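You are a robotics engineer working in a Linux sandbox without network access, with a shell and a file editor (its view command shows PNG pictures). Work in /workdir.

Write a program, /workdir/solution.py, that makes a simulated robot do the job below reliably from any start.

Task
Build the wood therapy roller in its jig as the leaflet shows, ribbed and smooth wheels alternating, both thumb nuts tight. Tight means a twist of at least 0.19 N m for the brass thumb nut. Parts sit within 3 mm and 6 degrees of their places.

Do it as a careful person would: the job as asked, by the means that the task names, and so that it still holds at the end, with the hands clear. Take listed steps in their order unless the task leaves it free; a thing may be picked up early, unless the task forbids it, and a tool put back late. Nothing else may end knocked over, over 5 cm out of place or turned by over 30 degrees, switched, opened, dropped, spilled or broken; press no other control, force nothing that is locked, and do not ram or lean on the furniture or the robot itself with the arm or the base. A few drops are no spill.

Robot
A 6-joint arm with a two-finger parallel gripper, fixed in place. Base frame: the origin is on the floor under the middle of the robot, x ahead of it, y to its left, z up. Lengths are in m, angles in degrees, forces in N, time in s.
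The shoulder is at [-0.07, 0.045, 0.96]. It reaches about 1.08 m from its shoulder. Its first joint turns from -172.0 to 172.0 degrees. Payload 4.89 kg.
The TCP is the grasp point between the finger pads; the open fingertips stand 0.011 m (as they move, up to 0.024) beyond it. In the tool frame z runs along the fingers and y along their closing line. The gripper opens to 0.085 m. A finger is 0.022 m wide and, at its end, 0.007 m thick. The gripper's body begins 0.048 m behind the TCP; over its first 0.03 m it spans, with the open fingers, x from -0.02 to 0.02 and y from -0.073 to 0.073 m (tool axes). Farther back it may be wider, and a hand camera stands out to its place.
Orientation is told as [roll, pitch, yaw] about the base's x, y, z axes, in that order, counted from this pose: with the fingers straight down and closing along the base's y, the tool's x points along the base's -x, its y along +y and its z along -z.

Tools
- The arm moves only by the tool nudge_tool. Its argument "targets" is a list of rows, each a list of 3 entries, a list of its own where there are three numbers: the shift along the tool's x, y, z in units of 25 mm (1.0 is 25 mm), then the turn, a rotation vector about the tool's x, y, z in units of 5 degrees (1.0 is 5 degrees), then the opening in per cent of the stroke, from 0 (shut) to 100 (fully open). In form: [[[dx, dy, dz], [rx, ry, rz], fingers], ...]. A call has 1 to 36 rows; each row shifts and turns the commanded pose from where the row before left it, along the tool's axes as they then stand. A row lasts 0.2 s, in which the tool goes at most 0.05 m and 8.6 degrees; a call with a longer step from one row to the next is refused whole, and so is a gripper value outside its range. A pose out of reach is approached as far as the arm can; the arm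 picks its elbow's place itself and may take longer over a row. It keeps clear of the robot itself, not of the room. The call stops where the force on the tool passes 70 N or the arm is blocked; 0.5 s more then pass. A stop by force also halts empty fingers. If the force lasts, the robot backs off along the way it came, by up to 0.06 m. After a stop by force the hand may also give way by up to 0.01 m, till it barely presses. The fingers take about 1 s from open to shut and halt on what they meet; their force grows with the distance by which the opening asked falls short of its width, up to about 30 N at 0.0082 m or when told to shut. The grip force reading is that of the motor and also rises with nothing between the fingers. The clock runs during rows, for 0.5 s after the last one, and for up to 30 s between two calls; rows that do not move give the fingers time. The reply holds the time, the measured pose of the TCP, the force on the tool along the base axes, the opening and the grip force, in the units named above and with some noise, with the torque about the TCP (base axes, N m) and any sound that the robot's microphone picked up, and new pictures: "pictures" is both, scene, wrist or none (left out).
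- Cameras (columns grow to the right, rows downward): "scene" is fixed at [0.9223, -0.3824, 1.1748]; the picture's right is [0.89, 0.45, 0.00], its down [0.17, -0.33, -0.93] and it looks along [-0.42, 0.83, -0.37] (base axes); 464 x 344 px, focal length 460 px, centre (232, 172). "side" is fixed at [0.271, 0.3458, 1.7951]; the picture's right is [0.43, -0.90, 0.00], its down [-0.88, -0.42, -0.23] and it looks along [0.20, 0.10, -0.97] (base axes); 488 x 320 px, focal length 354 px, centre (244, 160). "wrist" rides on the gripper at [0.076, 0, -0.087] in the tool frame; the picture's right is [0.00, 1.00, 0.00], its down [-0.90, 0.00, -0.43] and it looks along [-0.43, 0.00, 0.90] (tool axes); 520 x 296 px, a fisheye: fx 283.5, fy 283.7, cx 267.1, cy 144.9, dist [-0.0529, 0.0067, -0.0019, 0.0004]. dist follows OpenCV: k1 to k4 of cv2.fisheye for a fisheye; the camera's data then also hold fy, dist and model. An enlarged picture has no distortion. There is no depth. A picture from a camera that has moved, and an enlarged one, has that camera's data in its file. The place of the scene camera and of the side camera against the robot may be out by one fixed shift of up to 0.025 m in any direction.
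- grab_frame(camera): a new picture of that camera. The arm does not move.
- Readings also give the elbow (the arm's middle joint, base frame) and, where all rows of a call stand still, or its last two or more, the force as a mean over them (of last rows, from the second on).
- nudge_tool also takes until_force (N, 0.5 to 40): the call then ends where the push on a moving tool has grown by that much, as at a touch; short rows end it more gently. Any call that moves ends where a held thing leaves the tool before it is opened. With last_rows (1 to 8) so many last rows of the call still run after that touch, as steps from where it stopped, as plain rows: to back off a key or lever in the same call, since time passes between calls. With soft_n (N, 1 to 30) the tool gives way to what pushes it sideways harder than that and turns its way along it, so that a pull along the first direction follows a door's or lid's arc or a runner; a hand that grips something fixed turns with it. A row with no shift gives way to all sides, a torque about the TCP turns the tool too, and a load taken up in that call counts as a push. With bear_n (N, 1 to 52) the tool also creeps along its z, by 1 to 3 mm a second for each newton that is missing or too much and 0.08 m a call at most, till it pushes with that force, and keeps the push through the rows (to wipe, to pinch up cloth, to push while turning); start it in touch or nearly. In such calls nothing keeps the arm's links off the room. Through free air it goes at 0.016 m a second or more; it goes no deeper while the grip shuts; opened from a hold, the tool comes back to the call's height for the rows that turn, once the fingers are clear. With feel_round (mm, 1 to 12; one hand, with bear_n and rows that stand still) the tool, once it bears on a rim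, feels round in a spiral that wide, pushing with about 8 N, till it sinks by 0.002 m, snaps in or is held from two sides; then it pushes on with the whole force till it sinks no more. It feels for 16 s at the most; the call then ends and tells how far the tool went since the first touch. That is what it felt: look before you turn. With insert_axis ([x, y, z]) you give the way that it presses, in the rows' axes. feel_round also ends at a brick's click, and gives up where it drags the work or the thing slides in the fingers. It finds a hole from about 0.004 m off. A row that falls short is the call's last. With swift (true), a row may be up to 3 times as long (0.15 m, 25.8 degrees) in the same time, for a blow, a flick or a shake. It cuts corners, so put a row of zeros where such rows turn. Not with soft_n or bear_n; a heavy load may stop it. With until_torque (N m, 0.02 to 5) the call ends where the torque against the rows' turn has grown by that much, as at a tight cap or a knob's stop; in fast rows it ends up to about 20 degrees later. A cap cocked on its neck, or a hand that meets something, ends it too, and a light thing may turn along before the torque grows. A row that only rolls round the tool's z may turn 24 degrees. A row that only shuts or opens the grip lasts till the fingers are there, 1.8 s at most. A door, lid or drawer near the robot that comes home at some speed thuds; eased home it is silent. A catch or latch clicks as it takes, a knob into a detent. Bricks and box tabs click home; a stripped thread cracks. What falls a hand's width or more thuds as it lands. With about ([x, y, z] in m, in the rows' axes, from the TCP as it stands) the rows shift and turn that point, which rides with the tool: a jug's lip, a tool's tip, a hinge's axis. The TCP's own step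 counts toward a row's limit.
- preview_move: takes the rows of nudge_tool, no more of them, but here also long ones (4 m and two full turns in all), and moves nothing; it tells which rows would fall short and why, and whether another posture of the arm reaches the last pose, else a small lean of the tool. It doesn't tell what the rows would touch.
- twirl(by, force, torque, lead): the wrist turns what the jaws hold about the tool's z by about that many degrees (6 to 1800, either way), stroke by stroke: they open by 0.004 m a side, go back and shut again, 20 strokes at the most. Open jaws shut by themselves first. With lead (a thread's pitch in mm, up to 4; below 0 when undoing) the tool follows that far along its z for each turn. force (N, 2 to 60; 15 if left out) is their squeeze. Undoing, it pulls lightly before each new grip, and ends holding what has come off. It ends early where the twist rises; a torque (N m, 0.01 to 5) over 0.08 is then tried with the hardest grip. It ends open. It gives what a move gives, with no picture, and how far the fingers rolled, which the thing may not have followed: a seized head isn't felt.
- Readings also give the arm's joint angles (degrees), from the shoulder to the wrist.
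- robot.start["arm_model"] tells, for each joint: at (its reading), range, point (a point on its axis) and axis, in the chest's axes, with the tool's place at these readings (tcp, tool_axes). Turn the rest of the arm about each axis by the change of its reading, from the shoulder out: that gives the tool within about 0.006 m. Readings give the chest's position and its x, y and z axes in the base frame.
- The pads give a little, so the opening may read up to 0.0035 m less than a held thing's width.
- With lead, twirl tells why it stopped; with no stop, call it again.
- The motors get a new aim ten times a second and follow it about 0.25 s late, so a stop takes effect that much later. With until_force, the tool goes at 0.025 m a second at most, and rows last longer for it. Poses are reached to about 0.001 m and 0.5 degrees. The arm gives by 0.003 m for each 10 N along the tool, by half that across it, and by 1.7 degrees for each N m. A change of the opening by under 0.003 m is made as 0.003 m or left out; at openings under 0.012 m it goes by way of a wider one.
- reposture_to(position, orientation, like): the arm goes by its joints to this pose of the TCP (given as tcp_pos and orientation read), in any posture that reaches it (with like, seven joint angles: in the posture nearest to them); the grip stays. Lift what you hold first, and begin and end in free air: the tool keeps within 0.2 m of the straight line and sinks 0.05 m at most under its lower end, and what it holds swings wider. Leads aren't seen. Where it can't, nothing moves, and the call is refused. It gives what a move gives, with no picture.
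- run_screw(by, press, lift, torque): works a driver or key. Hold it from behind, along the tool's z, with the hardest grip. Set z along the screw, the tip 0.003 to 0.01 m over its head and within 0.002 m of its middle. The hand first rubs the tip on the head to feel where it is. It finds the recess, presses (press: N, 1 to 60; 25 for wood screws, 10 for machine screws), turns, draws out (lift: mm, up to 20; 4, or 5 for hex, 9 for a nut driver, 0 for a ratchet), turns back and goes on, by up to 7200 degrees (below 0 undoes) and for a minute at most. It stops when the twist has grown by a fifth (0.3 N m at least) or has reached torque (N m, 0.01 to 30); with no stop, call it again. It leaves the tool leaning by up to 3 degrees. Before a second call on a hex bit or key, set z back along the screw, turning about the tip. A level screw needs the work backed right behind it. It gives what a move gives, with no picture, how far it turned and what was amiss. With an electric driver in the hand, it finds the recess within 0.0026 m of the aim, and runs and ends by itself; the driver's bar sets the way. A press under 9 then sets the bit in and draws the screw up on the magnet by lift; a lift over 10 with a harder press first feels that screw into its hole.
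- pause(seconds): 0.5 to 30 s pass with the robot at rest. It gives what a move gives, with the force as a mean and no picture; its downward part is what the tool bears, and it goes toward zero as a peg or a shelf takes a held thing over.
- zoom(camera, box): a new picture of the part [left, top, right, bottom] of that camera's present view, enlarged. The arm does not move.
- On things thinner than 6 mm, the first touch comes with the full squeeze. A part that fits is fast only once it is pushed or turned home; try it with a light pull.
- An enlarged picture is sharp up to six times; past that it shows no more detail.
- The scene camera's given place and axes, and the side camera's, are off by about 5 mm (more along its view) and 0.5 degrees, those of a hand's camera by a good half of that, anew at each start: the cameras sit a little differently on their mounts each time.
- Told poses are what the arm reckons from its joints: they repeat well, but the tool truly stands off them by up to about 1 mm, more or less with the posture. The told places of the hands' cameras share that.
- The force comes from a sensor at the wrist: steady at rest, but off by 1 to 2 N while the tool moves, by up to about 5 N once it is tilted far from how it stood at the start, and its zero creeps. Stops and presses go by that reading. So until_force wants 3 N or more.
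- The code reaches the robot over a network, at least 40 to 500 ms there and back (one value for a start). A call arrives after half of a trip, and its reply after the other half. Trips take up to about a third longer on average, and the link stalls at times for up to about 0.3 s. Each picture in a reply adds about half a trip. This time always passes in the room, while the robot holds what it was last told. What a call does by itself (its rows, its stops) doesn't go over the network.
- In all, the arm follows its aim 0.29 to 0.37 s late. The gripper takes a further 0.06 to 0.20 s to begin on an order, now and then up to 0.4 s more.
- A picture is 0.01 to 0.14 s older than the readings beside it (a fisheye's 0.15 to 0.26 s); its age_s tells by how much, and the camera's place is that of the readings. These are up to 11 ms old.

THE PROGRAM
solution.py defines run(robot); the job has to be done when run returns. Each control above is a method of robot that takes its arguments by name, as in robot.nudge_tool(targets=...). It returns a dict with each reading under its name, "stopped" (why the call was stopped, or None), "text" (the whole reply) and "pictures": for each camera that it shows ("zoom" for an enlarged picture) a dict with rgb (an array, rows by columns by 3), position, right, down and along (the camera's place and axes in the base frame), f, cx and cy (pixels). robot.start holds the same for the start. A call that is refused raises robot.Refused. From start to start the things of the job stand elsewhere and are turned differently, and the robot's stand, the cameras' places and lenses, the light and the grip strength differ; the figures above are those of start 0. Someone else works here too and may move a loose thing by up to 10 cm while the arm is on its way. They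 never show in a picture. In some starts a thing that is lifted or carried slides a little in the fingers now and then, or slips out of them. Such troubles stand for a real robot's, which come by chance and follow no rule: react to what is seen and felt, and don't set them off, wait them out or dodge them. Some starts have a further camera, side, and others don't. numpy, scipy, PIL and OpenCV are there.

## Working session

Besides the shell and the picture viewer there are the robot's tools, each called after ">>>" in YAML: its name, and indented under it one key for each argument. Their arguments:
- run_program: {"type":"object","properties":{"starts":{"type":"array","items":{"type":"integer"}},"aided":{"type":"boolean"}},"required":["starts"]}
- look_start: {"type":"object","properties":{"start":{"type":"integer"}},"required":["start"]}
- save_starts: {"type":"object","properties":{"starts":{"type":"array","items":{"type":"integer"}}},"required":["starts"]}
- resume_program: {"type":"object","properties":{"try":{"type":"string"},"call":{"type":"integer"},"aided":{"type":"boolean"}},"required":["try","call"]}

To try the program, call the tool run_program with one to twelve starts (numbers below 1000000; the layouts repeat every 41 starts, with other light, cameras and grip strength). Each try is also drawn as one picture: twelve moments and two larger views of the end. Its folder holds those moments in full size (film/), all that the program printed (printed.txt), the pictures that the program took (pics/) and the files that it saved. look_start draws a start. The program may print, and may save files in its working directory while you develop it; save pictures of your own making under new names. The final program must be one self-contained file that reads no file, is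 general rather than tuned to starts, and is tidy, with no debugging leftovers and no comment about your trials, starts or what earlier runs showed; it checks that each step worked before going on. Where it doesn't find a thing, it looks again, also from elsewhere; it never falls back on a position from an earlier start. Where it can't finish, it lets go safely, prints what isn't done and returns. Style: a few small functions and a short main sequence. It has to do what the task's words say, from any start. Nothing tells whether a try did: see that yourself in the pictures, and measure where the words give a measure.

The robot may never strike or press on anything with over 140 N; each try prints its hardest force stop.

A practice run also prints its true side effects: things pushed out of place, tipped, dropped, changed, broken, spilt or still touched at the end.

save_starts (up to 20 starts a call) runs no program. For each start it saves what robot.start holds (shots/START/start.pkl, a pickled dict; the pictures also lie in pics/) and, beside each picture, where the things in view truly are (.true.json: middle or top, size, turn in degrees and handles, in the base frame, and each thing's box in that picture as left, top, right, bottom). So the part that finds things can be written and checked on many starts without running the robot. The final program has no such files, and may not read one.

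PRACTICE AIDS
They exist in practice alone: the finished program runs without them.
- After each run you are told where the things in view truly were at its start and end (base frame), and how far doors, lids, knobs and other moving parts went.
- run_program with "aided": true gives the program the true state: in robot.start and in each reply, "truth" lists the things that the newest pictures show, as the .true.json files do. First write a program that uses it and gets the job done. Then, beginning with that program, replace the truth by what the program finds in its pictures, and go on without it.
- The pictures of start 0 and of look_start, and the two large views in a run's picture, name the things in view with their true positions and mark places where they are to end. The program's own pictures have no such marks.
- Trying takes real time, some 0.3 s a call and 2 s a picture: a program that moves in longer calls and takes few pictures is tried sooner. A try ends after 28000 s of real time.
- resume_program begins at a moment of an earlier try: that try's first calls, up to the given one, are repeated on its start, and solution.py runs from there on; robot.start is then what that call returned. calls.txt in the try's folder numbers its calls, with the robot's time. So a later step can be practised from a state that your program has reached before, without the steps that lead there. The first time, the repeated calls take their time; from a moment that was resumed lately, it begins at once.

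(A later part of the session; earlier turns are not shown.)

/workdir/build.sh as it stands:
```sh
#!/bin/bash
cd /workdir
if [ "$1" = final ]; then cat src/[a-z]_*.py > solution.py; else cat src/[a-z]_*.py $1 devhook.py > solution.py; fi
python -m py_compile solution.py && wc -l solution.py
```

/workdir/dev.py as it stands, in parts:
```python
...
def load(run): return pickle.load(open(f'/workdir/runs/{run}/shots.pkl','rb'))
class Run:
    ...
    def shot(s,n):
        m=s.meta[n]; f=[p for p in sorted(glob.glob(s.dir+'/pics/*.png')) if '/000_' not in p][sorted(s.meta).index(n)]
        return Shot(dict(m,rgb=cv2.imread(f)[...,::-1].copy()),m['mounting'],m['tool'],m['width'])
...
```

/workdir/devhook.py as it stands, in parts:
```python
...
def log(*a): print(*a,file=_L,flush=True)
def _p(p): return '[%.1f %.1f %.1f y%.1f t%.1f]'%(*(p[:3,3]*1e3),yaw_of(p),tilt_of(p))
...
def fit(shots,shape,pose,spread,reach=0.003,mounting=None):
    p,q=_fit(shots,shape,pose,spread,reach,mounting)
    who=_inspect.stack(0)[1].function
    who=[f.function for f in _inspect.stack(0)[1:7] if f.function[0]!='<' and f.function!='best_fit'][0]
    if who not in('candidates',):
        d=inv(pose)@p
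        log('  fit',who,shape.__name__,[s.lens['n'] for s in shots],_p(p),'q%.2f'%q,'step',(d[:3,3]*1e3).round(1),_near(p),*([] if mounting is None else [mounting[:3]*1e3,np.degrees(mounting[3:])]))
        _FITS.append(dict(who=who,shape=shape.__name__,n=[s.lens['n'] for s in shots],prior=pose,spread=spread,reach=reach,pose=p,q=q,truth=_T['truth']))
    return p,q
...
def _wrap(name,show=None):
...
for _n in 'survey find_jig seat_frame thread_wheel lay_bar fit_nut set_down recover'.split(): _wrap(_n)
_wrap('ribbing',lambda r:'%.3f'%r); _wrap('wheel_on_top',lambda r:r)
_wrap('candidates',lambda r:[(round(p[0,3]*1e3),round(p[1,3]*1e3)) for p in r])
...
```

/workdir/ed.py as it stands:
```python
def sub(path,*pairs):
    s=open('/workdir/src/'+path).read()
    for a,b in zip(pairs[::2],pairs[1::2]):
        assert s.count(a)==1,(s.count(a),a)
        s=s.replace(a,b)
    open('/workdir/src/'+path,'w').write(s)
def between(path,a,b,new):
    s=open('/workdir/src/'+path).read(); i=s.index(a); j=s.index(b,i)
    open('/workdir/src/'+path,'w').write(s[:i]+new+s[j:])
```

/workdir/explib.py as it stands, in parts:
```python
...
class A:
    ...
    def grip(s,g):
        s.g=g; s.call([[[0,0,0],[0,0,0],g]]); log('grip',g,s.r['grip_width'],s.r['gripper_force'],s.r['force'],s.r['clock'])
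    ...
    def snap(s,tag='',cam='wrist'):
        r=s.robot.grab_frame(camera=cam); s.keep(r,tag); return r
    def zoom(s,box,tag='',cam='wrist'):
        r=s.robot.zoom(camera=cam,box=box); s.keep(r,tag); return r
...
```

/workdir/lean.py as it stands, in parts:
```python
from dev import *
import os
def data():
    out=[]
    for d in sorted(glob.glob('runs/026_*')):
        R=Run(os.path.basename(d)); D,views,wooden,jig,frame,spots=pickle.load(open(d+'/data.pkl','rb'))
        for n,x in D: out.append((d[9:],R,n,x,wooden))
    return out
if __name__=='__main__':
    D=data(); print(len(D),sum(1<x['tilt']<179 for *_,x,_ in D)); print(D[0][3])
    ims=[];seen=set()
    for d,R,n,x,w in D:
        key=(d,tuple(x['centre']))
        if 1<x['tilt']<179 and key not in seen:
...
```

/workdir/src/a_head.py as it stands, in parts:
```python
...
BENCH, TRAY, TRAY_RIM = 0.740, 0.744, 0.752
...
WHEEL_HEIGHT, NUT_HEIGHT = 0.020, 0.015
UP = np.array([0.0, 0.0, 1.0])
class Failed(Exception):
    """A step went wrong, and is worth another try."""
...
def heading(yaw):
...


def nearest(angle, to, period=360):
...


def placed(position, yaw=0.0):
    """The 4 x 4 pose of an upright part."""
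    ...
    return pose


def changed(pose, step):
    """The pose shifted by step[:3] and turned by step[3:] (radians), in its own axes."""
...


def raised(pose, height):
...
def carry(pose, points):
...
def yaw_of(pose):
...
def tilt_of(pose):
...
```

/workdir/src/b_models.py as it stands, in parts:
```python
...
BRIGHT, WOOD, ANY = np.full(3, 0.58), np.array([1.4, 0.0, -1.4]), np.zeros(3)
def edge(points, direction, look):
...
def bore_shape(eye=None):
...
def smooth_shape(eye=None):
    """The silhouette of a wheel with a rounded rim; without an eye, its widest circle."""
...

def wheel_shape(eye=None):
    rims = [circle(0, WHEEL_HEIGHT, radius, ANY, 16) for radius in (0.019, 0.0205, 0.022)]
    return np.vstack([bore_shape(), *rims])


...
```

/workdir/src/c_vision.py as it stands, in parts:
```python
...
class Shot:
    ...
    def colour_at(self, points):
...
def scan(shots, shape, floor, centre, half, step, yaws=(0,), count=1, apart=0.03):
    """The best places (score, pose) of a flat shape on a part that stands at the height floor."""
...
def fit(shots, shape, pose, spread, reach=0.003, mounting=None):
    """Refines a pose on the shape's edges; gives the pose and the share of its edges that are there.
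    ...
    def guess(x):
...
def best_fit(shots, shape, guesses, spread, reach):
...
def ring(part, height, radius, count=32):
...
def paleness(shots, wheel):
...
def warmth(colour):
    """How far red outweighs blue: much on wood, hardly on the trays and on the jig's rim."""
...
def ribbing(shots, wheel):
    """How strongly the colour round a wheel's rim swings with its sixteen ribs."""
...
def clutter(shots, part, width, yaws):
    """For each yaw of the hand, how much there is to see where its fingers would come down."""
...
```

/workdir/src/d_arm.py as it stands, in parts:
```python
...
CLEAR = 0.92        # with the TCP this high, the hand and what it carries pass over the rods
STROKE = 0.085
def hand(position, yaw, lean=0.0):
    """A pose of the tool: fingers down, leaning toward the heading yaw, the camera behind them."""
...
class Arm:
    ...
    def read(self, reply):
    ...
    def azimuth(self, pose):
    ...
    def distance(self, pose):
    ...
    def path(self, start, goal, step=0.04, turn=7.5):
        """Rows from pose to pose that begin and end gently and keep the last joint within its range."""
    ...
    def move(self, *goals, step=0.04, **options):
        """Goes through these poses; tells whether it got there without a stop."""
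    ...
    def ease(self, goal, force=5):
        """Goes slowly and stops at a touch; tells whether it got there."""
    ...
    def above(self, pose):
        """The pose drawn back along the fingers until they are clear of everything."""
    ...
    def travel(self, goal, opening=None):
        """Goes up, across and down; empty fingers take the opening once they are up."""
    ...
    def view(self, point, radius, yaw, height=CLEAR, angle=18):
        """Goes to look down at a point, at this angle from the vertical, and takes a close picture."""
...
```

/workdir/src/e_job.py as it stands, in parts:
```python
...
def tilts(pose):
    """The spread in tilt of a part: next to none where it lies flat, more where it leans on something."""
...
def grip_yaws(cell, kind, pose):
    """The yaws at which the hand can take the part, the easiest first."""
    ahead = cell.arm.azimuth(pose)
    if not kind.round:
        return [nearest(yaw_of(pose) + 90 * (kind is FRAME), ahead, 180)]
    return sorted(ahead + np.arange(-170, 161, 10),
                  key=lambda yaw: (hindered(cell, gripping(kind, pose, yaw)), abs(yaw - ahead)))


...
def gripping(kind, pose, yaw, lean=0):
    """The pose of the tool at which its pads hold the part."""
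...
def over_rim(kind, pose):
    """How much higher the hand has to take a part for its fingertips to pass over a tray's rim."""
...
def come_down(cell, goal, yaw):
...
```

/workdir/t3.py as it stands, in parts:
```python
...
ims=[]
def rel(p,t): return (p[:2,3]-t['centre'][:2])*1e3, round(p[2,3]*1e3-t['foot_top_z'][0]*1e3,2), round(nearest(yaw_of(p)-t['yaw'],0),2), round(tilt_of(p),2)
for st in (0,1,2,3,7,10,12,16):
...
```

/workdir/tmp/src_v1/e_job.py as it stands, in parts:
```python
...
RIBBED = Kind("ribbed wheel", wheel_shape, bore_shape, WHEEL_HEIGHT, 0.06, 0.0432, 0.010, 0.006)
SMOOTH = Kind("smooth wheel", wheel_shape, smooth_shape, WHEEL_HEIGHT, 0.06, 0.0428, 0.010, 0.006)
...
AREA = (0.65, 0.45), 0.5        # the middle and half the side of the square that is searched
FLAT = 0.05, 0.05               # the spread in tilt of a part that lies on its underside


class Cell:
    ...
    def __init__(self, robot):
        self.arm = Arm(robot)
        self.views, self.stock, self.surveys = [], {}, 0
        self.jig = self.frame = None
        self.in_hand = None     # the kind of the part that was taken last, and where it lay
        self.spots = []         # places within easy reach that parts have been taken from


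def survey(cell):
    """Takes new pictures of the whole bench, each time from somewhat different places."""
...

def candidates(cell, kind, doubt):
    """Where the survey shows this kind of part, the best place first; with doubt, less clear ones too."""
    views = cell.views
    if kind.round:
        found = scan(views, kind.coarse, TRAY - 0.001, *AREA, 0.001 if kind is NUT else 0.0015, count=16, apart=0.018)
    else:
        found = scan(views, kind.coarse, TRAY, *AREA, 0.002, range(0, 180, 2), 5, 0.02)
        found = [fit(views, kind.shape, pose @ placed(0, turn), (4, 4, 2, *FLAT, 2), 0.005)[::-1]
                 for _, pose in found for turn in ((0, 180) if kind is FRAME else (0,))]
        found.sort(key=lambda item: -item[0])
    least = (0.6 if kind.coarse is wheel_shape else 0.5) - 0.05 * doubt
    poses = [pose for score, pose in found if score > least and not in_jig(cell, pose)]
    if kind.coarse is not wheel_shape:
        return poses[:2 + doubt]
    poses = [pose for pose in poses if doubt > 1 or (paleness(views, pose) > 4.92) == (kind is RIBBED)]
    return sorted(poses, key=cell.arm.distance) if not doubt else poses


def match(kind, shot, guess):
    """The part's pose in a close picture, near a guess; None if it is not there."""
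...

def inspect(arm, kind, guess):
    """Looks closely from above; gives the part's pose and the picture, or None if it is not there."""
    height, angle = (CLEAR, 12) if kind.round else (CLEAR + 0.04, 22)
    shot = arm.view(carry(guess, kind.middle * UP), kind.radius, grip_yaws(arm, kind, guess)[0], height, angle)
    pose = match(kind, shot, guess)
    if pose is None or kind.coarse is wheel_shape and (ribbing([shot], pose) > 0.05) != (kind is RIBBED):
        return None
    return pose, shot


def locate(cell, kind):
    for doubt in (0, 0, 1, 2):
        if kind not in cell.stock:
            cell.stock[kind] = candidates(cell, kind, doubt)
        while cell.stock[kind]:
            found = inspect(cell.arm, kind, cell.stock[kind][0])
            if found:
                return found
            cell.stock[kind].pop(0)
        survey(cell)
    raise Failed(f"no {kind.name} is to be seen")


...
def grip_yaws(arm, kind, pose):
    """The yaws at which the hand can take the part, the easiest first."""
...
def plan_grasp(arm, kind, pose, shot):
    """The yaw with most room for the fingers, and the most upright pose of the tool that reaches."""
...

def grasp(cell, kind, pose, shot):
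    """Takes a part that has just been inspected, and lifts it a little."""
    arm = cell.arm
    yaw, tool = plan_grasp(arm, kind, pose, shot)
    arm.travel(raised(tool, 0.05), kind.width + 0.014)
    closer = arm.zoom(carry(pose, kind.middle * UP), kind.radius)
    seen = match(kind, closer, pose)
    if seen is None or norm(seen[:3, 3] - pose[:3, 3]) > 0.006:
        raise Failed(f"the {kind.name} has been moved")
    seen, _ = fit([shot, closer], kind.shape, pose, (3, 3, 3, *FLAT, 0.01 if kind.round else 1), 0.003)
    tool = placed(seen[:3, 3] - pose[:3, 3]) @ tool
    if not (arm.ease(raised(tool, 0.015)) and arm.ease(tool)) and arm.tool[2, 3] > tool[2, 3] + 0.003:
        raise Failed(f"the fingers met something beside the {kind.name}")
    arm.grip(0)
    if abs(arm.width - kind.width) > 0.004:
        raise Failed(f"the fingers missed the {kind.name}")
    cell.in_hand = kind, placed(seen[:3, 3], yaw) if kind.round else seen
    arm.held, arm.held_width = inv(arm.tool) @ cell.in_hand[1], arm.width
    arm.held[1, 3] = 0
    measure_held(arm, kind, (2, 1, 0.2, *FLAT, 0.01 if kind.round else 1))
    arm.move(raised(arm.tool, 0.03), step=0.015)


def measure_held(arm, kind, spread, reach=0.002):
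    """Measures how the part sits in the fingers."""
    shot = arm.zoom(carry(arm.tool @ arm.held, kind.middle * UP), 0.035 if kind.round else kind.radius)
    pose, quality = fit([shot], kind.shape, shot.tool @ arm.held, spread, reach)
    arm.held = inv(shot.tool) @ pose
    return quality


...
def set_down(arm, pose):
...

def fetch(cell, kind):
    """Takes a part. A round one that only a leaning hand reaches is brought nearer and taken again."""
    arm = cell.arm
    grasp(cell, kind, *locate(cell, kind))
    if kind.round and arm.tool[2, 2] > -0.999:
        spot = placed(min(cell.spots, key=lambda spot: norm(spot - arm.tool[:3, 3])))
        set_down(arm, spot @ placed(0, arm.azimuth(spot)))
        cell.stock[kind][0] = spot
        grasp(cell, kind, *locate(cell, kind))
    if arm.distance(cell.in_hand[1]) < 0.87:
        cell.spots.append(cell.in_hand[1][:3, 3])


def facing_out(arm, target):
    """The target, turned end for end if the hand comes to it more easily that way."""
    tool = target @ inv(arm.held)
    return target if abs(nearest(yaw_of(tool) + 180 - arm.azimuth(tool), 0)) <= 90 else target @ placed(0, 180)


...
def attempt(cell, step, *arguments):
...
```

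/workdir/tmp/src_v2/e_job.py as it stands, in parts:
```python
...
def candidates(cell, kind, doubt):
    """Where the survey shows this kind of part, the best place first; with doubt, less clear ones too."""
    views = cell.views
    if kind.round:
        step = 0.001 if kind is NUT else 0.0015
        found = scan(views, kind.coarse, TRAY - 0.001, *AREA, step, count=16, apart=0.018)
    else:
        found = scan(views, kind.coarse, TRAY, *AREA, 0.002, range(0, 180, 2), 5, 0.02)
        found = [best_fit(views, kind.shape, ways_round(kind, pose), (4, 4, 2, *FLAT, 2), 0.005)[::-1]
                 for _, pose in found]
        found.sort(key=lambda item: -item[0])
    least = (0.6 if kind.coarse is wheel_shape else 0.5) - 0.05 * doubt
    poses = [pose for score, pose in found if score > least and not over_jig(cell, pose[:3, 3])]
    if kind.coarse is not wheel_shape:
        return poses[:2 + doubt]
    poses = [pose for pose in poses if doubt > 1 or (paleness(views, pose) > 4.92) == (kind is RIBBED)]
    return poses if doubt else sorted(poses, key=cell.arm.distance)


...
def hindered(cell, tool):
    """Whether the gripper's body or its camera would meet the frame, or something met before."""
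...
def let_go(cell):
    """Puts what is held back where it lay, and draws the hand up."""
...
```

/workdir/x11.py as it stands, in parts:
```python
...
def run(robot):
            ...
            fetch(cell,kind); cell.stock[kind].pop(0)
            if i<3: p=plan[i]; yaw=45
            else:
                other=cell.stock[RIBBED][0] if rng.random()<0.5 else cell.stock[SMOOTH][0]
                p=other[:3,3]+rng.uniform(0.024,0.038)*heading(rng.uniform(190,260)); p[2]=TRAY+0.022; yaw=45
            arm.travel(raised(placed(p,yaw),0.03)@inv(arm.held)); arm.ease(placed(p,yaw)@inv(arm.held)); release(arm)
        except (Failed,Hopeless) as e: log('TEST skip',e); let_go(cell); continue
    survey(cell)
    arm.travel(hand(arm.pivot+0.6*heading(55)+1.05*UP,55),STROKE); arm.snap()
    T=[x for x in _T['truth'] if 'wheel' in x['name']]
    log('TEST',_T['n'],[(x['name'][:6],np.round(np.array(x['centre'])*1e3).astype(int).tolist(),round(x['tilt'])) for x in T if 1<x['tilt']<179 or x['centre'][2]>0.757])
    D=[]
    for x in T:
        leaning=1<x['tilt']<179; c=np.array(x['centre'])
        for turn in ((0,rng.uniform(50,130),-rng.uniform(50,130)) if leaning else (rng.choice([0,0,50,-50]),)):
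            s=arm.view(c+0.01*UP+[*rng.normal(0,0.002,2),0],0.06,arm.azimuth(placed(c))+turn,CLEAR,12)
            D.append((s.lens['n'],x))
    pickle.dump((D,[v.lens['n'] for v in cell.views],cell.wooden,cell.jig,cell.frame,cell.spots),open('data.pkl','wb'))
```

View /workdir/tmp/a.png

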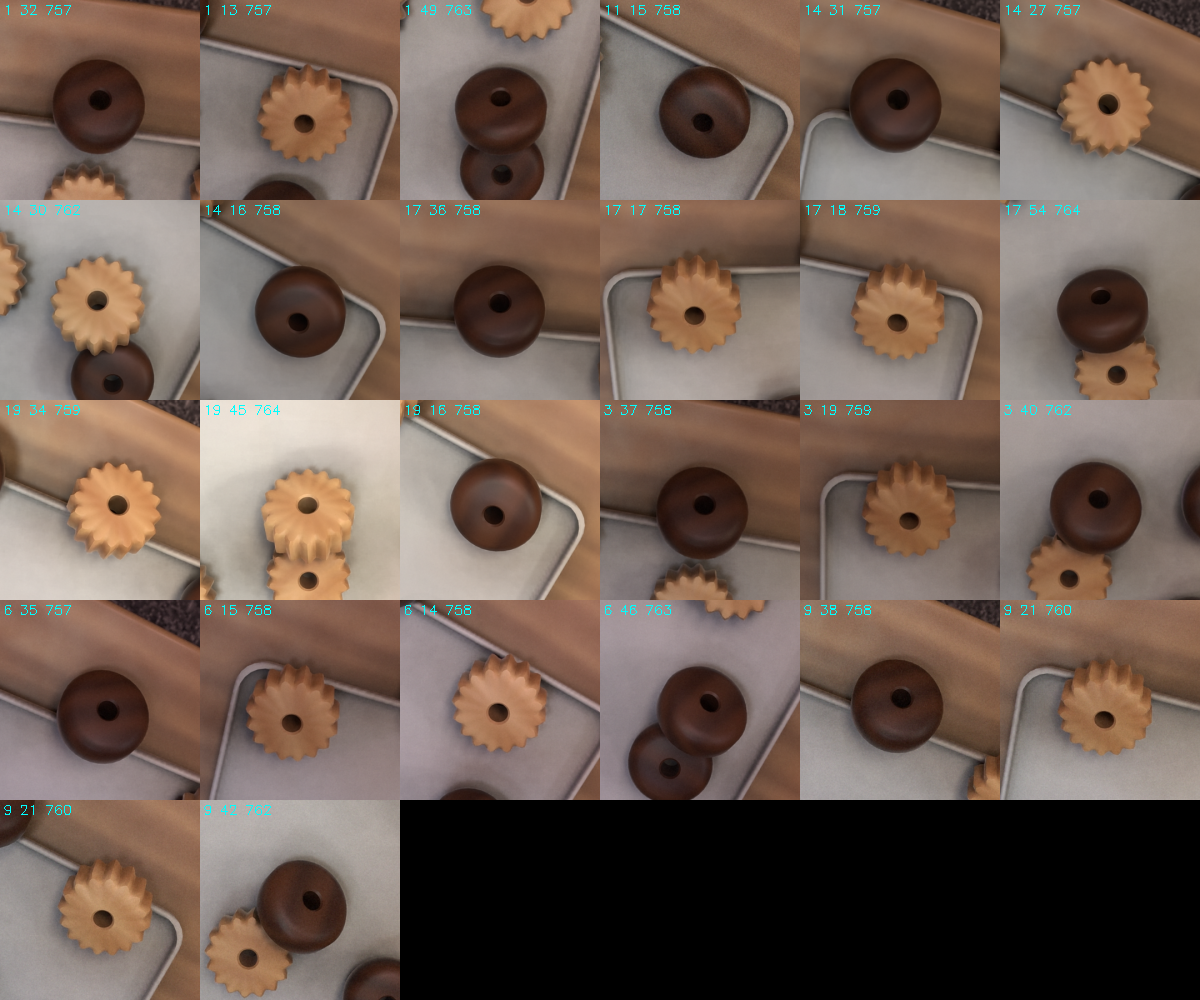

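```bash
cd /workdir && cat > t30.py <<'E'
from lean import *
def make(r0,r1,low,high):
    def f(eye):
        corners=np.array([heading(k*11.25)*(r0,r1)[k%2] for k in range(32)])
        along=np.roll(corners,-1,0)-corners
        pts=np.vstack([corners+s*along for s in (0.35,0.65)]); along=np.vstack([along,along])
        pts[:,2]=np.where(pts@eye>norm(pts,axis=1)**2,low,high)
        return np.vstack([edge(pts,along/norm(along,axis=1,keepdims=True),ANY),bore_shape()[::2]])
    return f
if __name__=='__main__':
    D=[(d,R.shot(n),x) for d,R,n,x,w in data() if x['tilt']==0 and 'ribbed' in x['name']][::3]
    P=[match(RIBBED,s,placed([*x['centre'][:2],x['foot_top_z'][0]])) for d,s,x in D]
    from multiprocessing import Pool
    def ev(p):
        f=make(*p); o=[]
        for (d,s,x),g in zip(D,P):
            pose,q=best_fit([s],f,[g@placed(0,a) for a in (0,7.5,15)],(2,2,3,5,5,6),0.002); o.append((q,tilt_of(pose),(pose[2,3]-x['foot_top_z'][0])*1e3))
        return p,np.mean(o,0),np.max(o,0)[1]
    ps=[(r0,r1,lo,0.02-lo) for r0 in(0.022,0.0226) for r1 in(0.018,0.0187,0.0194) for lo in(0.002,0.0035,0.005)]
    for r in Pool(8).map(ev,ps): print(*r)
E
nproc; OMP_NUM_THREADS=1 python t30.py
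```

```text
2
(0.022, 0.018, 0.002, 0.018000000000000002) [0.84 3.01 0.14] 4.321296354971331
(0.022, 0.018, 0.0035, 0.0165) [0.85 2.86 3.93] 4.5263607730261315
(0.022, 0.018, 0.005, 0.015) [0.82 3.49 7.01] 5.6261700861358355
(0.022, 0.0187, 0.002, 0.018000000000000002) [ 0.83  1.92 -1.11] 4.493796540471311
(0.022, 0.0187, 0.0035, 0.0165) [0.85 2.69 0.95] 3.762606012407964
(0.022, 0.0187, 0.005, 0.015) [0.85 3.08 4.19] 4.121991818702752
(0.022, 0.0194, 0.002, 0.018000000000000002) [ 0.83  1.89 -2.41] 4.174740122335704
(0.022, 0.0194, 0.0035, 0.0165) [ 0.84  2.42 -0.47] 4.011701704030121
(0.022, 0.0194, 0.005, 0.015) [0.85 2.74 1.28] 4.414765549941788
(0.0226, 0.018, 0.002, 0.018000000000000002) [0.83 2.21 0.46] 4.69269396291133
(0.0226, 0.018, 0.0035, 0.0165) [0.85 2.92 2.64] 3.9417837709702828
(0.0226, 0.018, 0.005, 0.015) [0.86 3.32 5.33] 4.719923208367469
(0.0226, 0.0187, 0.002, 0.018000000000000002) [ 0.83  1.51 -1.53] 4.013168958897901
(0.0226, 0.0187, 0.0035, 0.0165) [0.86 2.42 0.03] 3.9302162821900155
(0.0226, 0.0187, 0.005, 0.015) [0.88 3.21 2.28] 4.255120612092524
(0.0226, 0.0194, 0.002, 0.018000000000000002) [ 0.82  1.44 -4.7 ] 3.8756089848710933
(0.0226, 0.0194, 0.0035, 0.0165) [ 0.85  2.31 -2.84] 3.615102878329295
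(0.0226, 0.0194, 0.005, 0.015) [ 0.87  2.67 -0.56] 4.302314053273579
```

```bash
cd /workdir && cat > t31.py <<'E'
from lean import *
from t30 import make
import sys
rib=make(0.0225,0.0188,0.003,0.017)
def smo(eye): return np.vstack([smooth_shape(eye),bore_shape()])
def lean(kind,shot,guess):
    shape=rib if kind is RIBBED else smo
    tops=[raised(p,WHEEL_HEIGHT) for _,p in scan([shot],bore_shape,TRAY+0.002,guess[:2,3],0.018,0.0004)]
    if not tops: return guess,0
    turns=[(0,0),(0,11),*product((18,40),range(0,360,60))]
    seeds=[changed(tops[0]@placed(0,yaw),[0,0,0,np.radians(t),0,0])@placed(-WHEEL_HEIGHT*UP) for t,yaw in turns]
    pose,q=best_fit([shot],shape,seeds,(3,3,3,15,15,8),0.003)
    return pose,q
def ev(i):
    d,R,n,x,w=D[i]; s=R.shot(n); kind=RIBBED if 'ribbed' in x['name'] else SMOOTH
    rng=np.random.default_rng(i); t=time.time()
    pose,q=lean(kind,s,placed([*(x['centre'][:2]+rng.normal(0,0.003,2)),TRAY]))
    return d,n,kind.name[:3],round(x['tilt']),round(tilt_of(pose)),round(q,2),((carry(pose,0.01*UP)-x['centre'])*1e3).round(1),round(time.time()-t,1)
D=data()
from multiprocessing import Pool
cv2.setNumThreads(1)
res=Pool(2).map(ev,range(len(D)))
for k in('rib','smo'):
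  for lean_ in(0,1):
    r=[a for a in res if a[2]==k and (a[3]>1)==lean_]
    e=np.array([a[4]-a[3] for a in r]);q=np.array([a[5] for a in r]);p=np.array([a[6] for a in r])
    print(k,lean_,len(r),'tilt err',e.mean().round(1),e.min(),e.max(),'q',q.mean().round(2),q.min(),'xy',np.percentile(norm(p[:,:2],axis=1),[50,90,100]),'z',np.percentile(p[:,2],[0,50,100]),'t',np.mean([a[7] for a in r]))
for a in res:
    if abs(a[4]-a[3])>7 or a[5]<0.55 or norm(a[6][:2])>3: print(*a)
E
OMP_NUM_THREADS=1 python t31.py
```

```text
rib 0 36 tilt err 5.3 0 31 q 0.85 0.42 xy [ 1.04  4.72 11.7 ] z [-13.6   -0.65   3.7 ] t 0.4000000000000001
rib 1 36 tilt err -2.2 -15 0 q 0.84 0.58 xy [0.67 1.21 2.26] z [-6.3  0.5  1.9] t 0.4000000000000001
smo 0 34 tilt err 9.5 1 55 q 0.79 0.25 xy [ 0.75  5.38 12.45] z [0.7 1.5 7.9] t 0.4
smo 1 42 tilt err -4.6 -38 -1 q 0.85 0.38 xy [ 0.92  2.89 21.6 ] z [-11.9  -1.    2.2] t 0.3928571428571428
start1 128 rib 0 12 0.93 [ -1.2   4.6 -12.2] 0.4
start1 141 smo 49 18 0.39 [-6.4 18.7 -6.9] 0.4
start1 143 smo 49 40 0.4 [-12.3  10.5  -2.7] 0.4
start11 114 smo 0 8 0.82 [-0.  -0.3  1. ] 0.4
start11 116 rib 0 11 0.9 [  2.6   3.9 -12.6] 0.4
start11 121 rib 0 31 0.42 [  1.5 -11.6   3.4] 0.4
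start11 126 rib 0 14 0.88 [  3.3   4.5 -12.3] 0.4
start14 123 smo 0 55 0.29 [10.3 -7.   3.8] 0.4
start14 146 rib 0 11 0.86 [  2.4   2.9 -12.4] 0.4
start17 144 rib 0 5 0.86 [ 3.  -0.7 -5.1] 0.4
start19 131 smo 0 50 0.25 [ 7.3 -9.3  5.8] 0.4
start19 146 rib 0 12 0.92 [ -1.6   4.1 -13.6] 0.4
start3 134 smo 0 1 0.9 [-3.2 -6.1  7.9] 0.4
start6 119 rib 0 16 0.91 [  1.8   4.8 -12.4] 0.4
start6 151 smo 46 20 0.38 [17.1 13.2 -6.5] 0.4
start9 139 rib 21 6 0.61 [ 1.6  1.6 -5.2] 0.4
start9 144 rib 0 15 0.83 [  2.5   3.7 -11.1] 0.4
start9 146 smo 0 50 0.34 [-3.8  9.7  3.2] 0.4
start9 154 smo 42 4 0.44 [-13.7  10.1  -7.2] 0.4
```

```bash
cd /workdir && cat > t31.py <<'E'
from lean import *
from t30 import make
import sys
rib=make(0.0225,0.0188,0.003,0.017)
def smo(eye): return np.vstack([smooth_shape(eye),bore_shape()])
def tipped(pose,height,tilt,yaw):
    return changed(pose@placed(height*UP,yaw),[0,0,0,np.radians(tilt),0,0])@placed(-height*UP)
def lean(kind,shot,guess):
    shape=rib if kind is RIBBED else smo
    flat=match(kind,shot,guess)
    q0=0 if flat is None else best_fit([shot],shape,[flat@placed(0,a) for a in(0,7.5,15)],(1,1,2,1,1,8),0.002)[1]
    seeds=[p for sh in {bore_shape,kind.shape} for _,p in scan([shot],sh,TRAY+0.003,guess[:2,3],0.036,0.0006,count=2,apart=0.01) if norm((p-guess)[:2,3])<0.015]
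    H=0.02 if kind is RIBBED else 0.01
    seeds=[tipped(p,H,t,y) for p in [guess]+[p for _,p in scan([shot],kind.shape,TRAY+0.003,guess[:2,3],0.036,0.0006,count=2,apart=0.01) if norm((p-guess)[:2,3])<0.018][:1] for t,y in product((18,40),range(0,360,50))]
    pose,q=best_fit([shot],shape,seeds,(3,3,1,15,15,8),0.003)
    return pose,q,q0
def ev(i):
    d,R,n,x,w=D[i]; s=R.shot(n); kind=RIBBED if 'ribbed' in x['name'] else SMOOTH
    rng=np.random.default_rng(i); t=time.time()
    pose,q,q0=lean(kind,s,placed([*(x['centre'][:2]+rng.normal(0,0.003,2)),TRAY]))
    return d,n,kind.name[:3],round(x['tilt']),round(tilt_of(pose)),round(q,2),((carry(pose,0.01*UP)-x['centre'])*1e3).round(1),round(time.time()-t,1),round(q0,2)
D=data()
from multiprocessing import Pool
cv2.setNumThreads(1)
res=Pool(2).map(ev,range(len(D)))
for k in('rib','smo'):
  for lean_ in(0,1):
    r=[a for a in res if a[2]==k and (a[3]>1)==lean_]
    e=np.array([a[4]-a[3] for a in r]);q=np.array([a[5] for a in r]);p=np.array([a[6] for a in r])
    print(k,lean_,len(r),'tilt err',e.mean().round(1),e.min(),e.max(),'q',q.mean().round(2),q.min(),'xy',np.percentile(norm(p[:,:2],axis=1),[50,90,100]),'z',np.percentile(p[:,2],[0,50,100]),'t',np.mean([a[7] for a in r]).round(1))
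    print('   q0',np.sort([a[8] for a in r])[[0,1,2,3,-4,-3,-2,-1]],'q-q0',np.sort([a[5]-a[8] for a in r])[[0,1,2,3,-4,-3,-2,-1]])
for a in res:
    if abs(a[4]-a[3])>7 or a[5]<0.55 or norm(a[6][:2])>3: print(*a)
E
OMP_NUM_THREADS=1 python t31.py
```

```text
rib 0 36 tilt err 3.5 0 47 q 0.84 0.43 xy [ 0.91  1.94 15.04] z [-13.9    1.35   5.4 ] t 0.9
   q0 [0.77 0.78 0.8  0.8  0.9  0.9  0.9  0.93] q-q0 [-0.41 -0.09 -0.06 -0.06  0.05  0.06  0.08  0.08]
rib 1 36 tilt err -2.3 -24 1 q 0.84 0.27 xy [0.62 1.11 2.12] z [-9.1  -0.05  1.5 ] t 1.0
   q0 [0.28 0.34 0.4  0.43 0.72 0.76 0.82 0.82] q-q0 [-0.55 -0.16  0.    0.04  0.43  0.45  0.46  0.52]
smo 0 34 tilt err 5.3 0 8 q 0.84 0.68 xy [0.7  1.37 6.22] z [-0.1  1.9  6.9] t 0.9
   q0 [0.6  0.67 0.68 0.69 0.91 0.94 0.97 0.98] q-q0 [0.   0.   0.   0.   0.1  0.1  0.13 0.14]
smo 1 42 tilt err -3.8 -34 3 q 0.85 0.34 xy [0.89 1.91 3.09] z [-10.    -1.75   1.7 ] t 0.9
   q0 [0.   0.   0.   0.   0.64 0.65 0.69 0.76] q-q0 [0.12 0.16 0.18 0.19 0.86 0.92 0.92 0.93]
start1 141 smo 49 15 0.42 [-1.5  1.1 -9.3] 0.9 0
start1 143 smo 49 31 0.48 [  2.4   0.5 -10. ] 0.9 0
start11 114 smo 0 8 0.82 [-0.2 -0.6  2.6] 0.9 0.73
start11 116 rib 0 12 0.83 [  2.8   4.3 -13.9] 0.9 0.81
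start11 121 rib 0 47 0.43 [  1.1 -15.    5.4] 0.9 0.84
start17 155 smo 54 33 0.34 [ 2.7  1.5 -7.1] 0.9 0
start19 137 rib 45 21 0.27 [ 2.1 -0.3 -9.1] 0.9 0.82
start3 134 smo 0 0 0.89 [-2.9 -5.5  6.9] 1.0 0.82
```

```bash
cd /workdir && python - <<'E'
from ed import *
sub('b_models.py','''def wheel_shape(eye=None):
''','''def whole_smooth_shape(eye):
    return np.vstack([smooth_shape(eye), bore_shape()])


def whole_ribbed_shape(eye):
    """The bore and the flanks of the ribs: their feet where they face the eye, else their tops."""
    corners = np.array([heading(k * 11.25) * (0.0225, 0.0188)[k % 2] for k in range(32)])
    along = np.roll(corners, -1, 0) - corners
    rows = np.vstack([edge(corners + share * along, along / norm(along[0]), ANY) for share in (0.35, 0.65)])
    rows[:, 2] = np.where(rows[:, :3] @ eye > norm(rows[:, :3], axis=1) ** 2, 0.003, WHEEL_HEIGHT - 0.003)
    return np.vstack([rows, bore_shape()[::2]])


def wheel_shape(eye=None):
''')
sub('e_job.py','''FLAT = 0.05, 0.05               # the spread in tilt of a part that lies on its underside
''','''FLAT = 0.05, 0.05               # the spread in tilt of a part that lies on its underside
PROPPED = TRAY + 0.005          # a leaning wheel is handled like an upright one at this height
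''','''        self.spots = []         # places within easy reach that parts have been taken from
''','''        self.tries = []         # where the hand has gone for a part
''','''    return poses if doubt else sorted(poses, key=cell.arm.distance)
''','''    return poses if doubt else sorted(poses, key=lambda pose: (tries_at(cell, pose), cell.arm.distance(pose)))
''','''def candidates(cell, kind, doubt):
''','''def tries_at(cell, pose):
    return sum(norm((place - pose)[:2, 3]) < 0.012 for place in cell.tries)


def candidates(cell, kind, doubt):
''')
between('e_job.py','def inspect(','def locate(','''def leaning_wheel(kind, shot, guess, flat):
    """The pose of a wheel that leans on something; None unless that fits better than its flat pose."""
    shape = whole_ribbed_shape if kind is RIBBED else whole_smooth_shape
    pivot = placed(kind.shape()[0, 2] * UP)
    places = [placed([*guess[:2, 3], PROPPED])]
    places += [place for _, place in scan([shot], kind.shape, PROPPED, guess[:2, 3], 0.036, 0.0006, count=2, apart=0.01)
               if norm((place - guess)[:2, 3]) < 0.018][:1]
    seeds = [changed(place @ pivot @ placed(0, yaw), [0, 0, 0, np.radians(tilt), 0, 0]) @ inv(pivot)
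             for place, tilt, yaw in product(places, (18, 40), range(0, 360, 50))]
    pose, quality = best_fit([shot], shape, seeds, (3, 3, 1, 15, 15, 8), 0.003)
    if flat is not None and norm((flat - guess)[:2, 3]) < 0.018:
        seeds = [flat @ placed(0, yaw) for yaw in (0, 7.5, 15)]
        if best_fit([shot], shape, seeds, (1, 1, 2, 1, 1, 8), 0.002)[1] > quality - 0.08:
            return None
    return pose if quality > 0.55 and tilt_of(pose) > 10 else None


def propped(kind, pose):
    return kind.round and pose[2, 3] > PROPPED - 0.001


def inspect(cell, kind, guess):
    """Looks closely from above; gives the part's pose and the picture, or None if it is not there."""
    arm = cell.arm
    height, angle = (CLEAR, 12) if kind.round else (CLEAR + 0.04, 22)
    shot = arm.view(carry(guess, kind.middle * UP), kind.radius, grip_yaws(cell, kind, guess)[0], height, angle)
    pose, leaning = match(kind, shot, guess), None
    if kind.coarse is wheel_shape:
        leaning = leaning_wheel(kind, shot, guess, pose)
        pose = pose if leaning is None else leaning
    if pose is None or kind.coarse is wheel_shape and (ribbing([shot], pose) > 0.05) != (kind is RIBBED):
        return None
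    if leaning is not None:     # its x is turned downhill
        pose = placed([*carry(pose, kind.hold * UP)[:2], PROPPED], np.degrees(np.arctan2(pose[1, 2], pose[0, 2])))
    elif kind.round:            # the colour of the ground round it tells its height
        ground = shot.colour_at(ring(pose, kind.middle / 2, kind.width / 2 + 0.008))
        pose[2, 3] = BENCH if np.median(warmth(ground)) > cell.wooden else TRAY
        pose, _ = fit([shot], kind.shape, pose, (3, 3, 0.1, *FLAT, 0.01))
    return pose, shot


''')
sub('e_job.py','''    return sorted(ahead + np.arange(-170, 161, 10),
                  key=lambda yaw: (hindered(cell, gripping(kind, pose, yaw)), abs(yaw - ahead)))
''','''    yaws = ahead + np.arange(-170, 161, 10)
    if propped(kind, pose):     # only by its level diameter
        yaws = [yaw for yaw in yaws if abs(nearest(yaw - yaw_of(pose), 0, 180)) <= 10]
    return sorted(yaws, key=lambda yaw: (hindered(cell, gripping(kind, pose, yaw)), abs(yaw - ahead)))
''')
between('e_job.py','def grasp(','def measure_held(','''def look_again(arm, kind, pose, shot):
    """Measures a part once more, from just above it."""
    closer = arm.zoom(carry(pose, kind.middle * UP), kind.radius)
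    seen = match(kind, closer, pose)
    if seen is None or norm(seen[:3, 3] - pose[:3, 3]) > 0.006:
        raise Failed(f"the {kind.name} has been moved")
    spread = (3, 3, 0.1, *FLAT, 0.01) if kind.round else (3, 3, 3, *tilts(pose), 1)
    return fit([shot, closer], kind.shape, pose, spread)[0]


def grasp(cell, kind, pose, shot, yaw, tool):
    """Takes a part that has just been inspected, and lifts it a little."""
    arm, axis, leans = cell.arm, pose[:3, 2], propped(kind, pose)
    arm.travel(arm.above(placed(0.05 * axis) @ tool), kind.width + 0.014)
    come_down(cell, placed(0.05 * axis) @ tool, yaw)
    seen = pose if leans else look_again(arm, kind, pose, shot)
    tool = seen @ inv(pose) @ tool
    come_down(cell, placed(0.015 * axis) @ tool, yaw)
    come_down(cell, tool, yaw)
    arm.grip(0)
    if 0.0018 < arm.width - kind.width < 0.008:     # a tray's rim is between the fingers too
        arm.grip(kind.width + 0.014)
        arm.ease(raised(tool, over_rim(kind, pose)))
        arm.grip(0)
    if not -0.005 < arm.width - kind.width < 0.0018:
        raise Failed(f"the fingers missed the {kind.name}")
    cell.origin = placed(seen[:3, 3], yaw) if kind.round else seen
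    arm.held, arm.held_width = inv(arm.tool) @ cell.origin, arm.width
    arm.held[1, 3] = 0
    if not leans:
        measure_held(arm, kind, (1, 1, 0.2, *FLAT, 0.01 if kind.round else 1))
    arm.move(raised(arm.tool, 0.03), step=0.015)


''')
between('e_job.py','def fetch(','def facing_out(','''def free_spot(cell, near):
    """Of the places on the trays that parts were taken from, an empty one within easy reach."""
    arm = cell.arm
    survey(cell)
    spots = [placed(place[:3, 3], arm.azimuth(place)) for place in cell.tries
             if arm.distance(place) < 0.87 and abs(place[2, 3] - TRAY) < 0.002]
    if not spots:
        raise Failed("there is no free spot on the trays")
    return min(spots, key=lambda spot: clutter(cell.views, spot, 0.03, (0, 60, 120)).sum()
               + 10 * norm(spot[:3, 3] - near[:3, 3]))


def fetch(cell, kind):
    """Takes a part. A round one that leans, lies far out or gave trouble is first laid on a free spot."""
    for moves in range(4):
        pose, shot = locate(cell, kind)
        stubborn = not moves and tries_at(cell, pose) > 1
        cell.tries.append(pose)
        yaw, tool = plan_grasp(cell, kind, pose, shot)
        if not (kind.round and (stubborn or propped(kind, pose) or tool[2, 2] > -0.999)):
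            return grasp(cell, kind, pose, shot, yaw, tool)
        spot = free_spot(cell, pose)
        cell.stock[kind] = [spot, pose]
        grasp(cell, kind, pose, shot, yaw, tool)
        set_down(cell.arm, spot)
    raise Failed(f"the {kind.name} cannot be laid flat within reach")


''')
E
cat > t32.py <<'E'
from lean import *
def ev(i):
    d,R,n,x,w=D[i]; s=R.shot(n); kind=RIBBED if 'ribbed' in x['name'] else SMOOTH
    rng=np.random.default_rng(i+1000); t=time.time()
    guess=placed([*(x['centre'][:2]+rng.normal(0,0.003,2)),TRAY-0.001])
    flat=match(kind,s,guess); p=leaning_wheel(kind,s,guess,flat)
    other=SMOOTH if kind is RIBBED else RIBBED
    f2=match(other,s,guess); p2=leaning_wheel(other,s,guess,f2); p2=f2 if p2 is None else p2
    wrong=p2 is not None and (ribbing([s],p2)>0.05)==(other is RIBBED) and norm(p2[:2,3]-x['centre'][:2])<0.02
    return d,n,kind.name[:3],round(x['tilt']),None if p is None else (round(tilt_of(p)),round(norm(carry(p,0.01*UP)[:2]-x['centre'][:2])*1e3,1),round(float(ribbing([s],p)),3)),wrong
D=data()
from multiprocessing import Pool
cv2.setNumThreads(1)
res=Pool(2).map(ev,range(len(D)))
print('false',[a for a in res if a[3]<2 and a[4]])
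print('missed',[a[:4] for a in res if a[3]>2 and not a[4]])
print('wrong kind',[a[:4] for a in res if a[5]])
print('bad',[a for a in res if a[3]>2 and a[4] and (a[4][1]>3 or (a[4][2]>0.05)!=(a[2]=='rib'))])
# coarse detection
for d in sorted(glob.glob('runs/026_*')):
    R=Run(os.path.basename(d)); DD,views,wooden,*_=pickle.load(open(d+'/data.pkl','rb')); V=[R.shot(n) for n in views]
    found=scan(V,wheel_shape,TRAY-0.001,*AREA,0.0015,count=16,apart=0.018); o=[]
    T={tuple(x['centre']):x for n,x in DD}
    for c,x in T.items():
        sc,p=min(found,key=lambda f:norm(f[1][:2,3]-c[:2])); e=norm(p[:2,3]-c[:2])*1e3
        if x['tilt']>1 or sc<0.6 or e>5: o.append(f"{x['name'][:3]} t{x['tilt']:.0f} s{sc:.2f} e{e:.0f} p{paleness(V,p):.2f}")
    print(d[9:],o,'junk',[round(float(s),2) for s,p in found if min(norm(p[:2,3]-c[:2]) for c in T)>0.015][:4])
E
OMP_NUM_THREADS=1 python t32.py
```

```text
false []
missed [('start1', 143, 'smo', 49), ('start11', 103, 'smo', 15), ('start14', 125, 'rib', 27), ('start17', 155, 'smo', 54), ('start19', 137, 'rib', 45)]
wrong kind [('start14', 148, 'smo', 0), ('start19', 135, 'rib', 45), ('start19', 137, 'rib', 45), ('start9', 114, 'smo', 38)]
bad [('start19', 135, 'rib', 45, (41, np.float64(0.3), 0.043), np.True_)]
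start1 ['smo t32 s0.83 e4 p4.42', 'rib t13 s0.68 e3 p5.21', 'smo t0 s0.77 e5 p4.33', 'smo t49 s0.63 e4 p4.15'] junk [0.55, 0.5, 0.49, 0.49]
start11 ['smo t15 s0.73 e3 p4.35', 'rib t0 s0.73 e75 p4.35', 'rib t0 s0.73 e76 p4.35'] junk [0.5, 0.47, 0.45, 0.45]
start14 ['smo t31 s0.79 e4 p4.38', 'rib t27 s0.73 e3 p5.18', 'rib t30 s0.63 e3 p5.20', 'smo t16 s0.78 e1 p4.36'] junk [0.57, 0.53, 0.5, 0.49]
start17 ['smo t36 s0.83 e4 p4.17', 'rib t17 s0.66 e4 p5.11', 'rib t18 s0.63 e5 p5.12', 'smo t54 s0.65 e3 p4.03'] junk [0.56, 0.52, 0.51, 0.51]
start19 ['rib t34 s0.65 e3 p5.37', 'rib t45 s0.53 e4 p5.24', 'smo t16 s0.78 e2 p4.56'] junk [0.52, 0.5, 0.49, 0.47]
start3 ['smo t37 s0.76 e5 p4.31', 'rib t19 s0.60 e4 p5.21', 'smo t40 s0.68 e5 p4.33'] junk [0.55, 0.48, 0.47, 0.47]
start6 ['smo t35 s0.78 e1 p4.38', 'rib t15 s0.67 e4 p5.18', 'rib t14 s0.66 e3 p5.19', 'smo t46 s0.54 e5 p4.24'] junk [0.53, 0.51, 0.49, 0.47]
start9 ['smo t38 s0.74 e3 p4.22', 'rib t21 s0.59 e5 p5.10', 'rib t21 s0.53 e7 p5.15', 'smo t42 s0.51 e5 p4.33'] junk [0.51, 0.5, 0.49, 0.46]
```

```bash
cd /workdir && python - <<'E'
from ed import *
between('e_job.py','''    pose, leaning = match(kind, shot, guess), None''','''        ground = shot.colour_at(''','''    pose = match(kind, shot, guess)
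    if kind.coarse is wheel_shape:
        leaning = leaning_wheel(kind, shot, guess, pose)
        if leaning is not None:
            downhill = np.degrees(np.arctan2(leaning[1, 2], leaning[0, 2]))
            return placed([*carry(leaning, kind.hold * UP)[:2], PROPPED], downhill), shot
    if pose is None or kind.coarse is wheel_shape and (ribbing([shot], pose) > 0.05) != (kind is RIBBED):
        return None
    if kind.round:      # the colour of the ground round it tells its height
''')
s=open('x11.py').read(); i=s.index("    survey(cell)\n    arm.travel(hand(")
open('x12.py','w').write(s[:i]+'''    arm.travel(hand(arm.pivot+0.6*heading(55)+1.05*UP,55),STROKE); arm.snap()
    log('TEST',[(x['name'][:6],np.round(np.array(x['centre'])*1e3).astype(int).tolist(),round(x['tilt'])) for x in _T['truth'] if 1<x['tilt']<179 or x['centre'][2]>0.757 and 'frame' not in x['name']])
    survey(cell)
    try:
        for layer in range(4):
            for rod in (1,2,3): attempt(cell,thread_wheel,layer,rod)
    except Hopeless as e: print('hopeless',e); let_go(cell)
''')
s=open('devhook.py').read()
s=s.replace("_wrap('ribbing',","_wrap('leaning_wheel',lambda r:None if r is None else _p(r)); _wrap('ribbing',").replace("if who not in('candidates',):","if who not in('candidates','leaning_wheel','long_parts'):")
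open('devhook.py','w').write(s)
E
./build.sh x12.py; cat rep.py
```

```text
1183 solution.py
import sys,glob,re
for d in sorted(glob.glob(f'/workdir/runs/{sys.argv[1]}*')):
    L=open(d+'/log.txt').read().split('\n'); step=''; out=[]
    for l in L:
        if re.match('(seat|thread|lay|fit_nut)',l): step=l.replace('thread_wheel ','w').replace('fit_','').replace(' ','')
        if l.startswith('!!'): out.append(f'{step}: '+l.split(':',1)[1].strip())
        if 'Traceback' in l: out.append('CRASH')
        if 'heard' in l: out.append(f'{step}: '+re.search(r'heard: [^|]*',l)[0])
        if l.startswith('set_down'): out.append(f'{step}: set_down')
    tw=[(re.search(r'rolled: (\S+)',l)[1]+('T' if 'rose to' in l else '!' if 'stopped' in l else '')) for l in L if 'twirl {' in l]
    print(d.split('/')[-1],'last',step,'surveys',sum(l=='survey' for l in L),'descents',sum('until_force=6' in l for l in L),tw,re.search(r'real \d+',L[-2])[0] if 'real' in L[-2] else '')
    print('    '+'; '.join(out))
```

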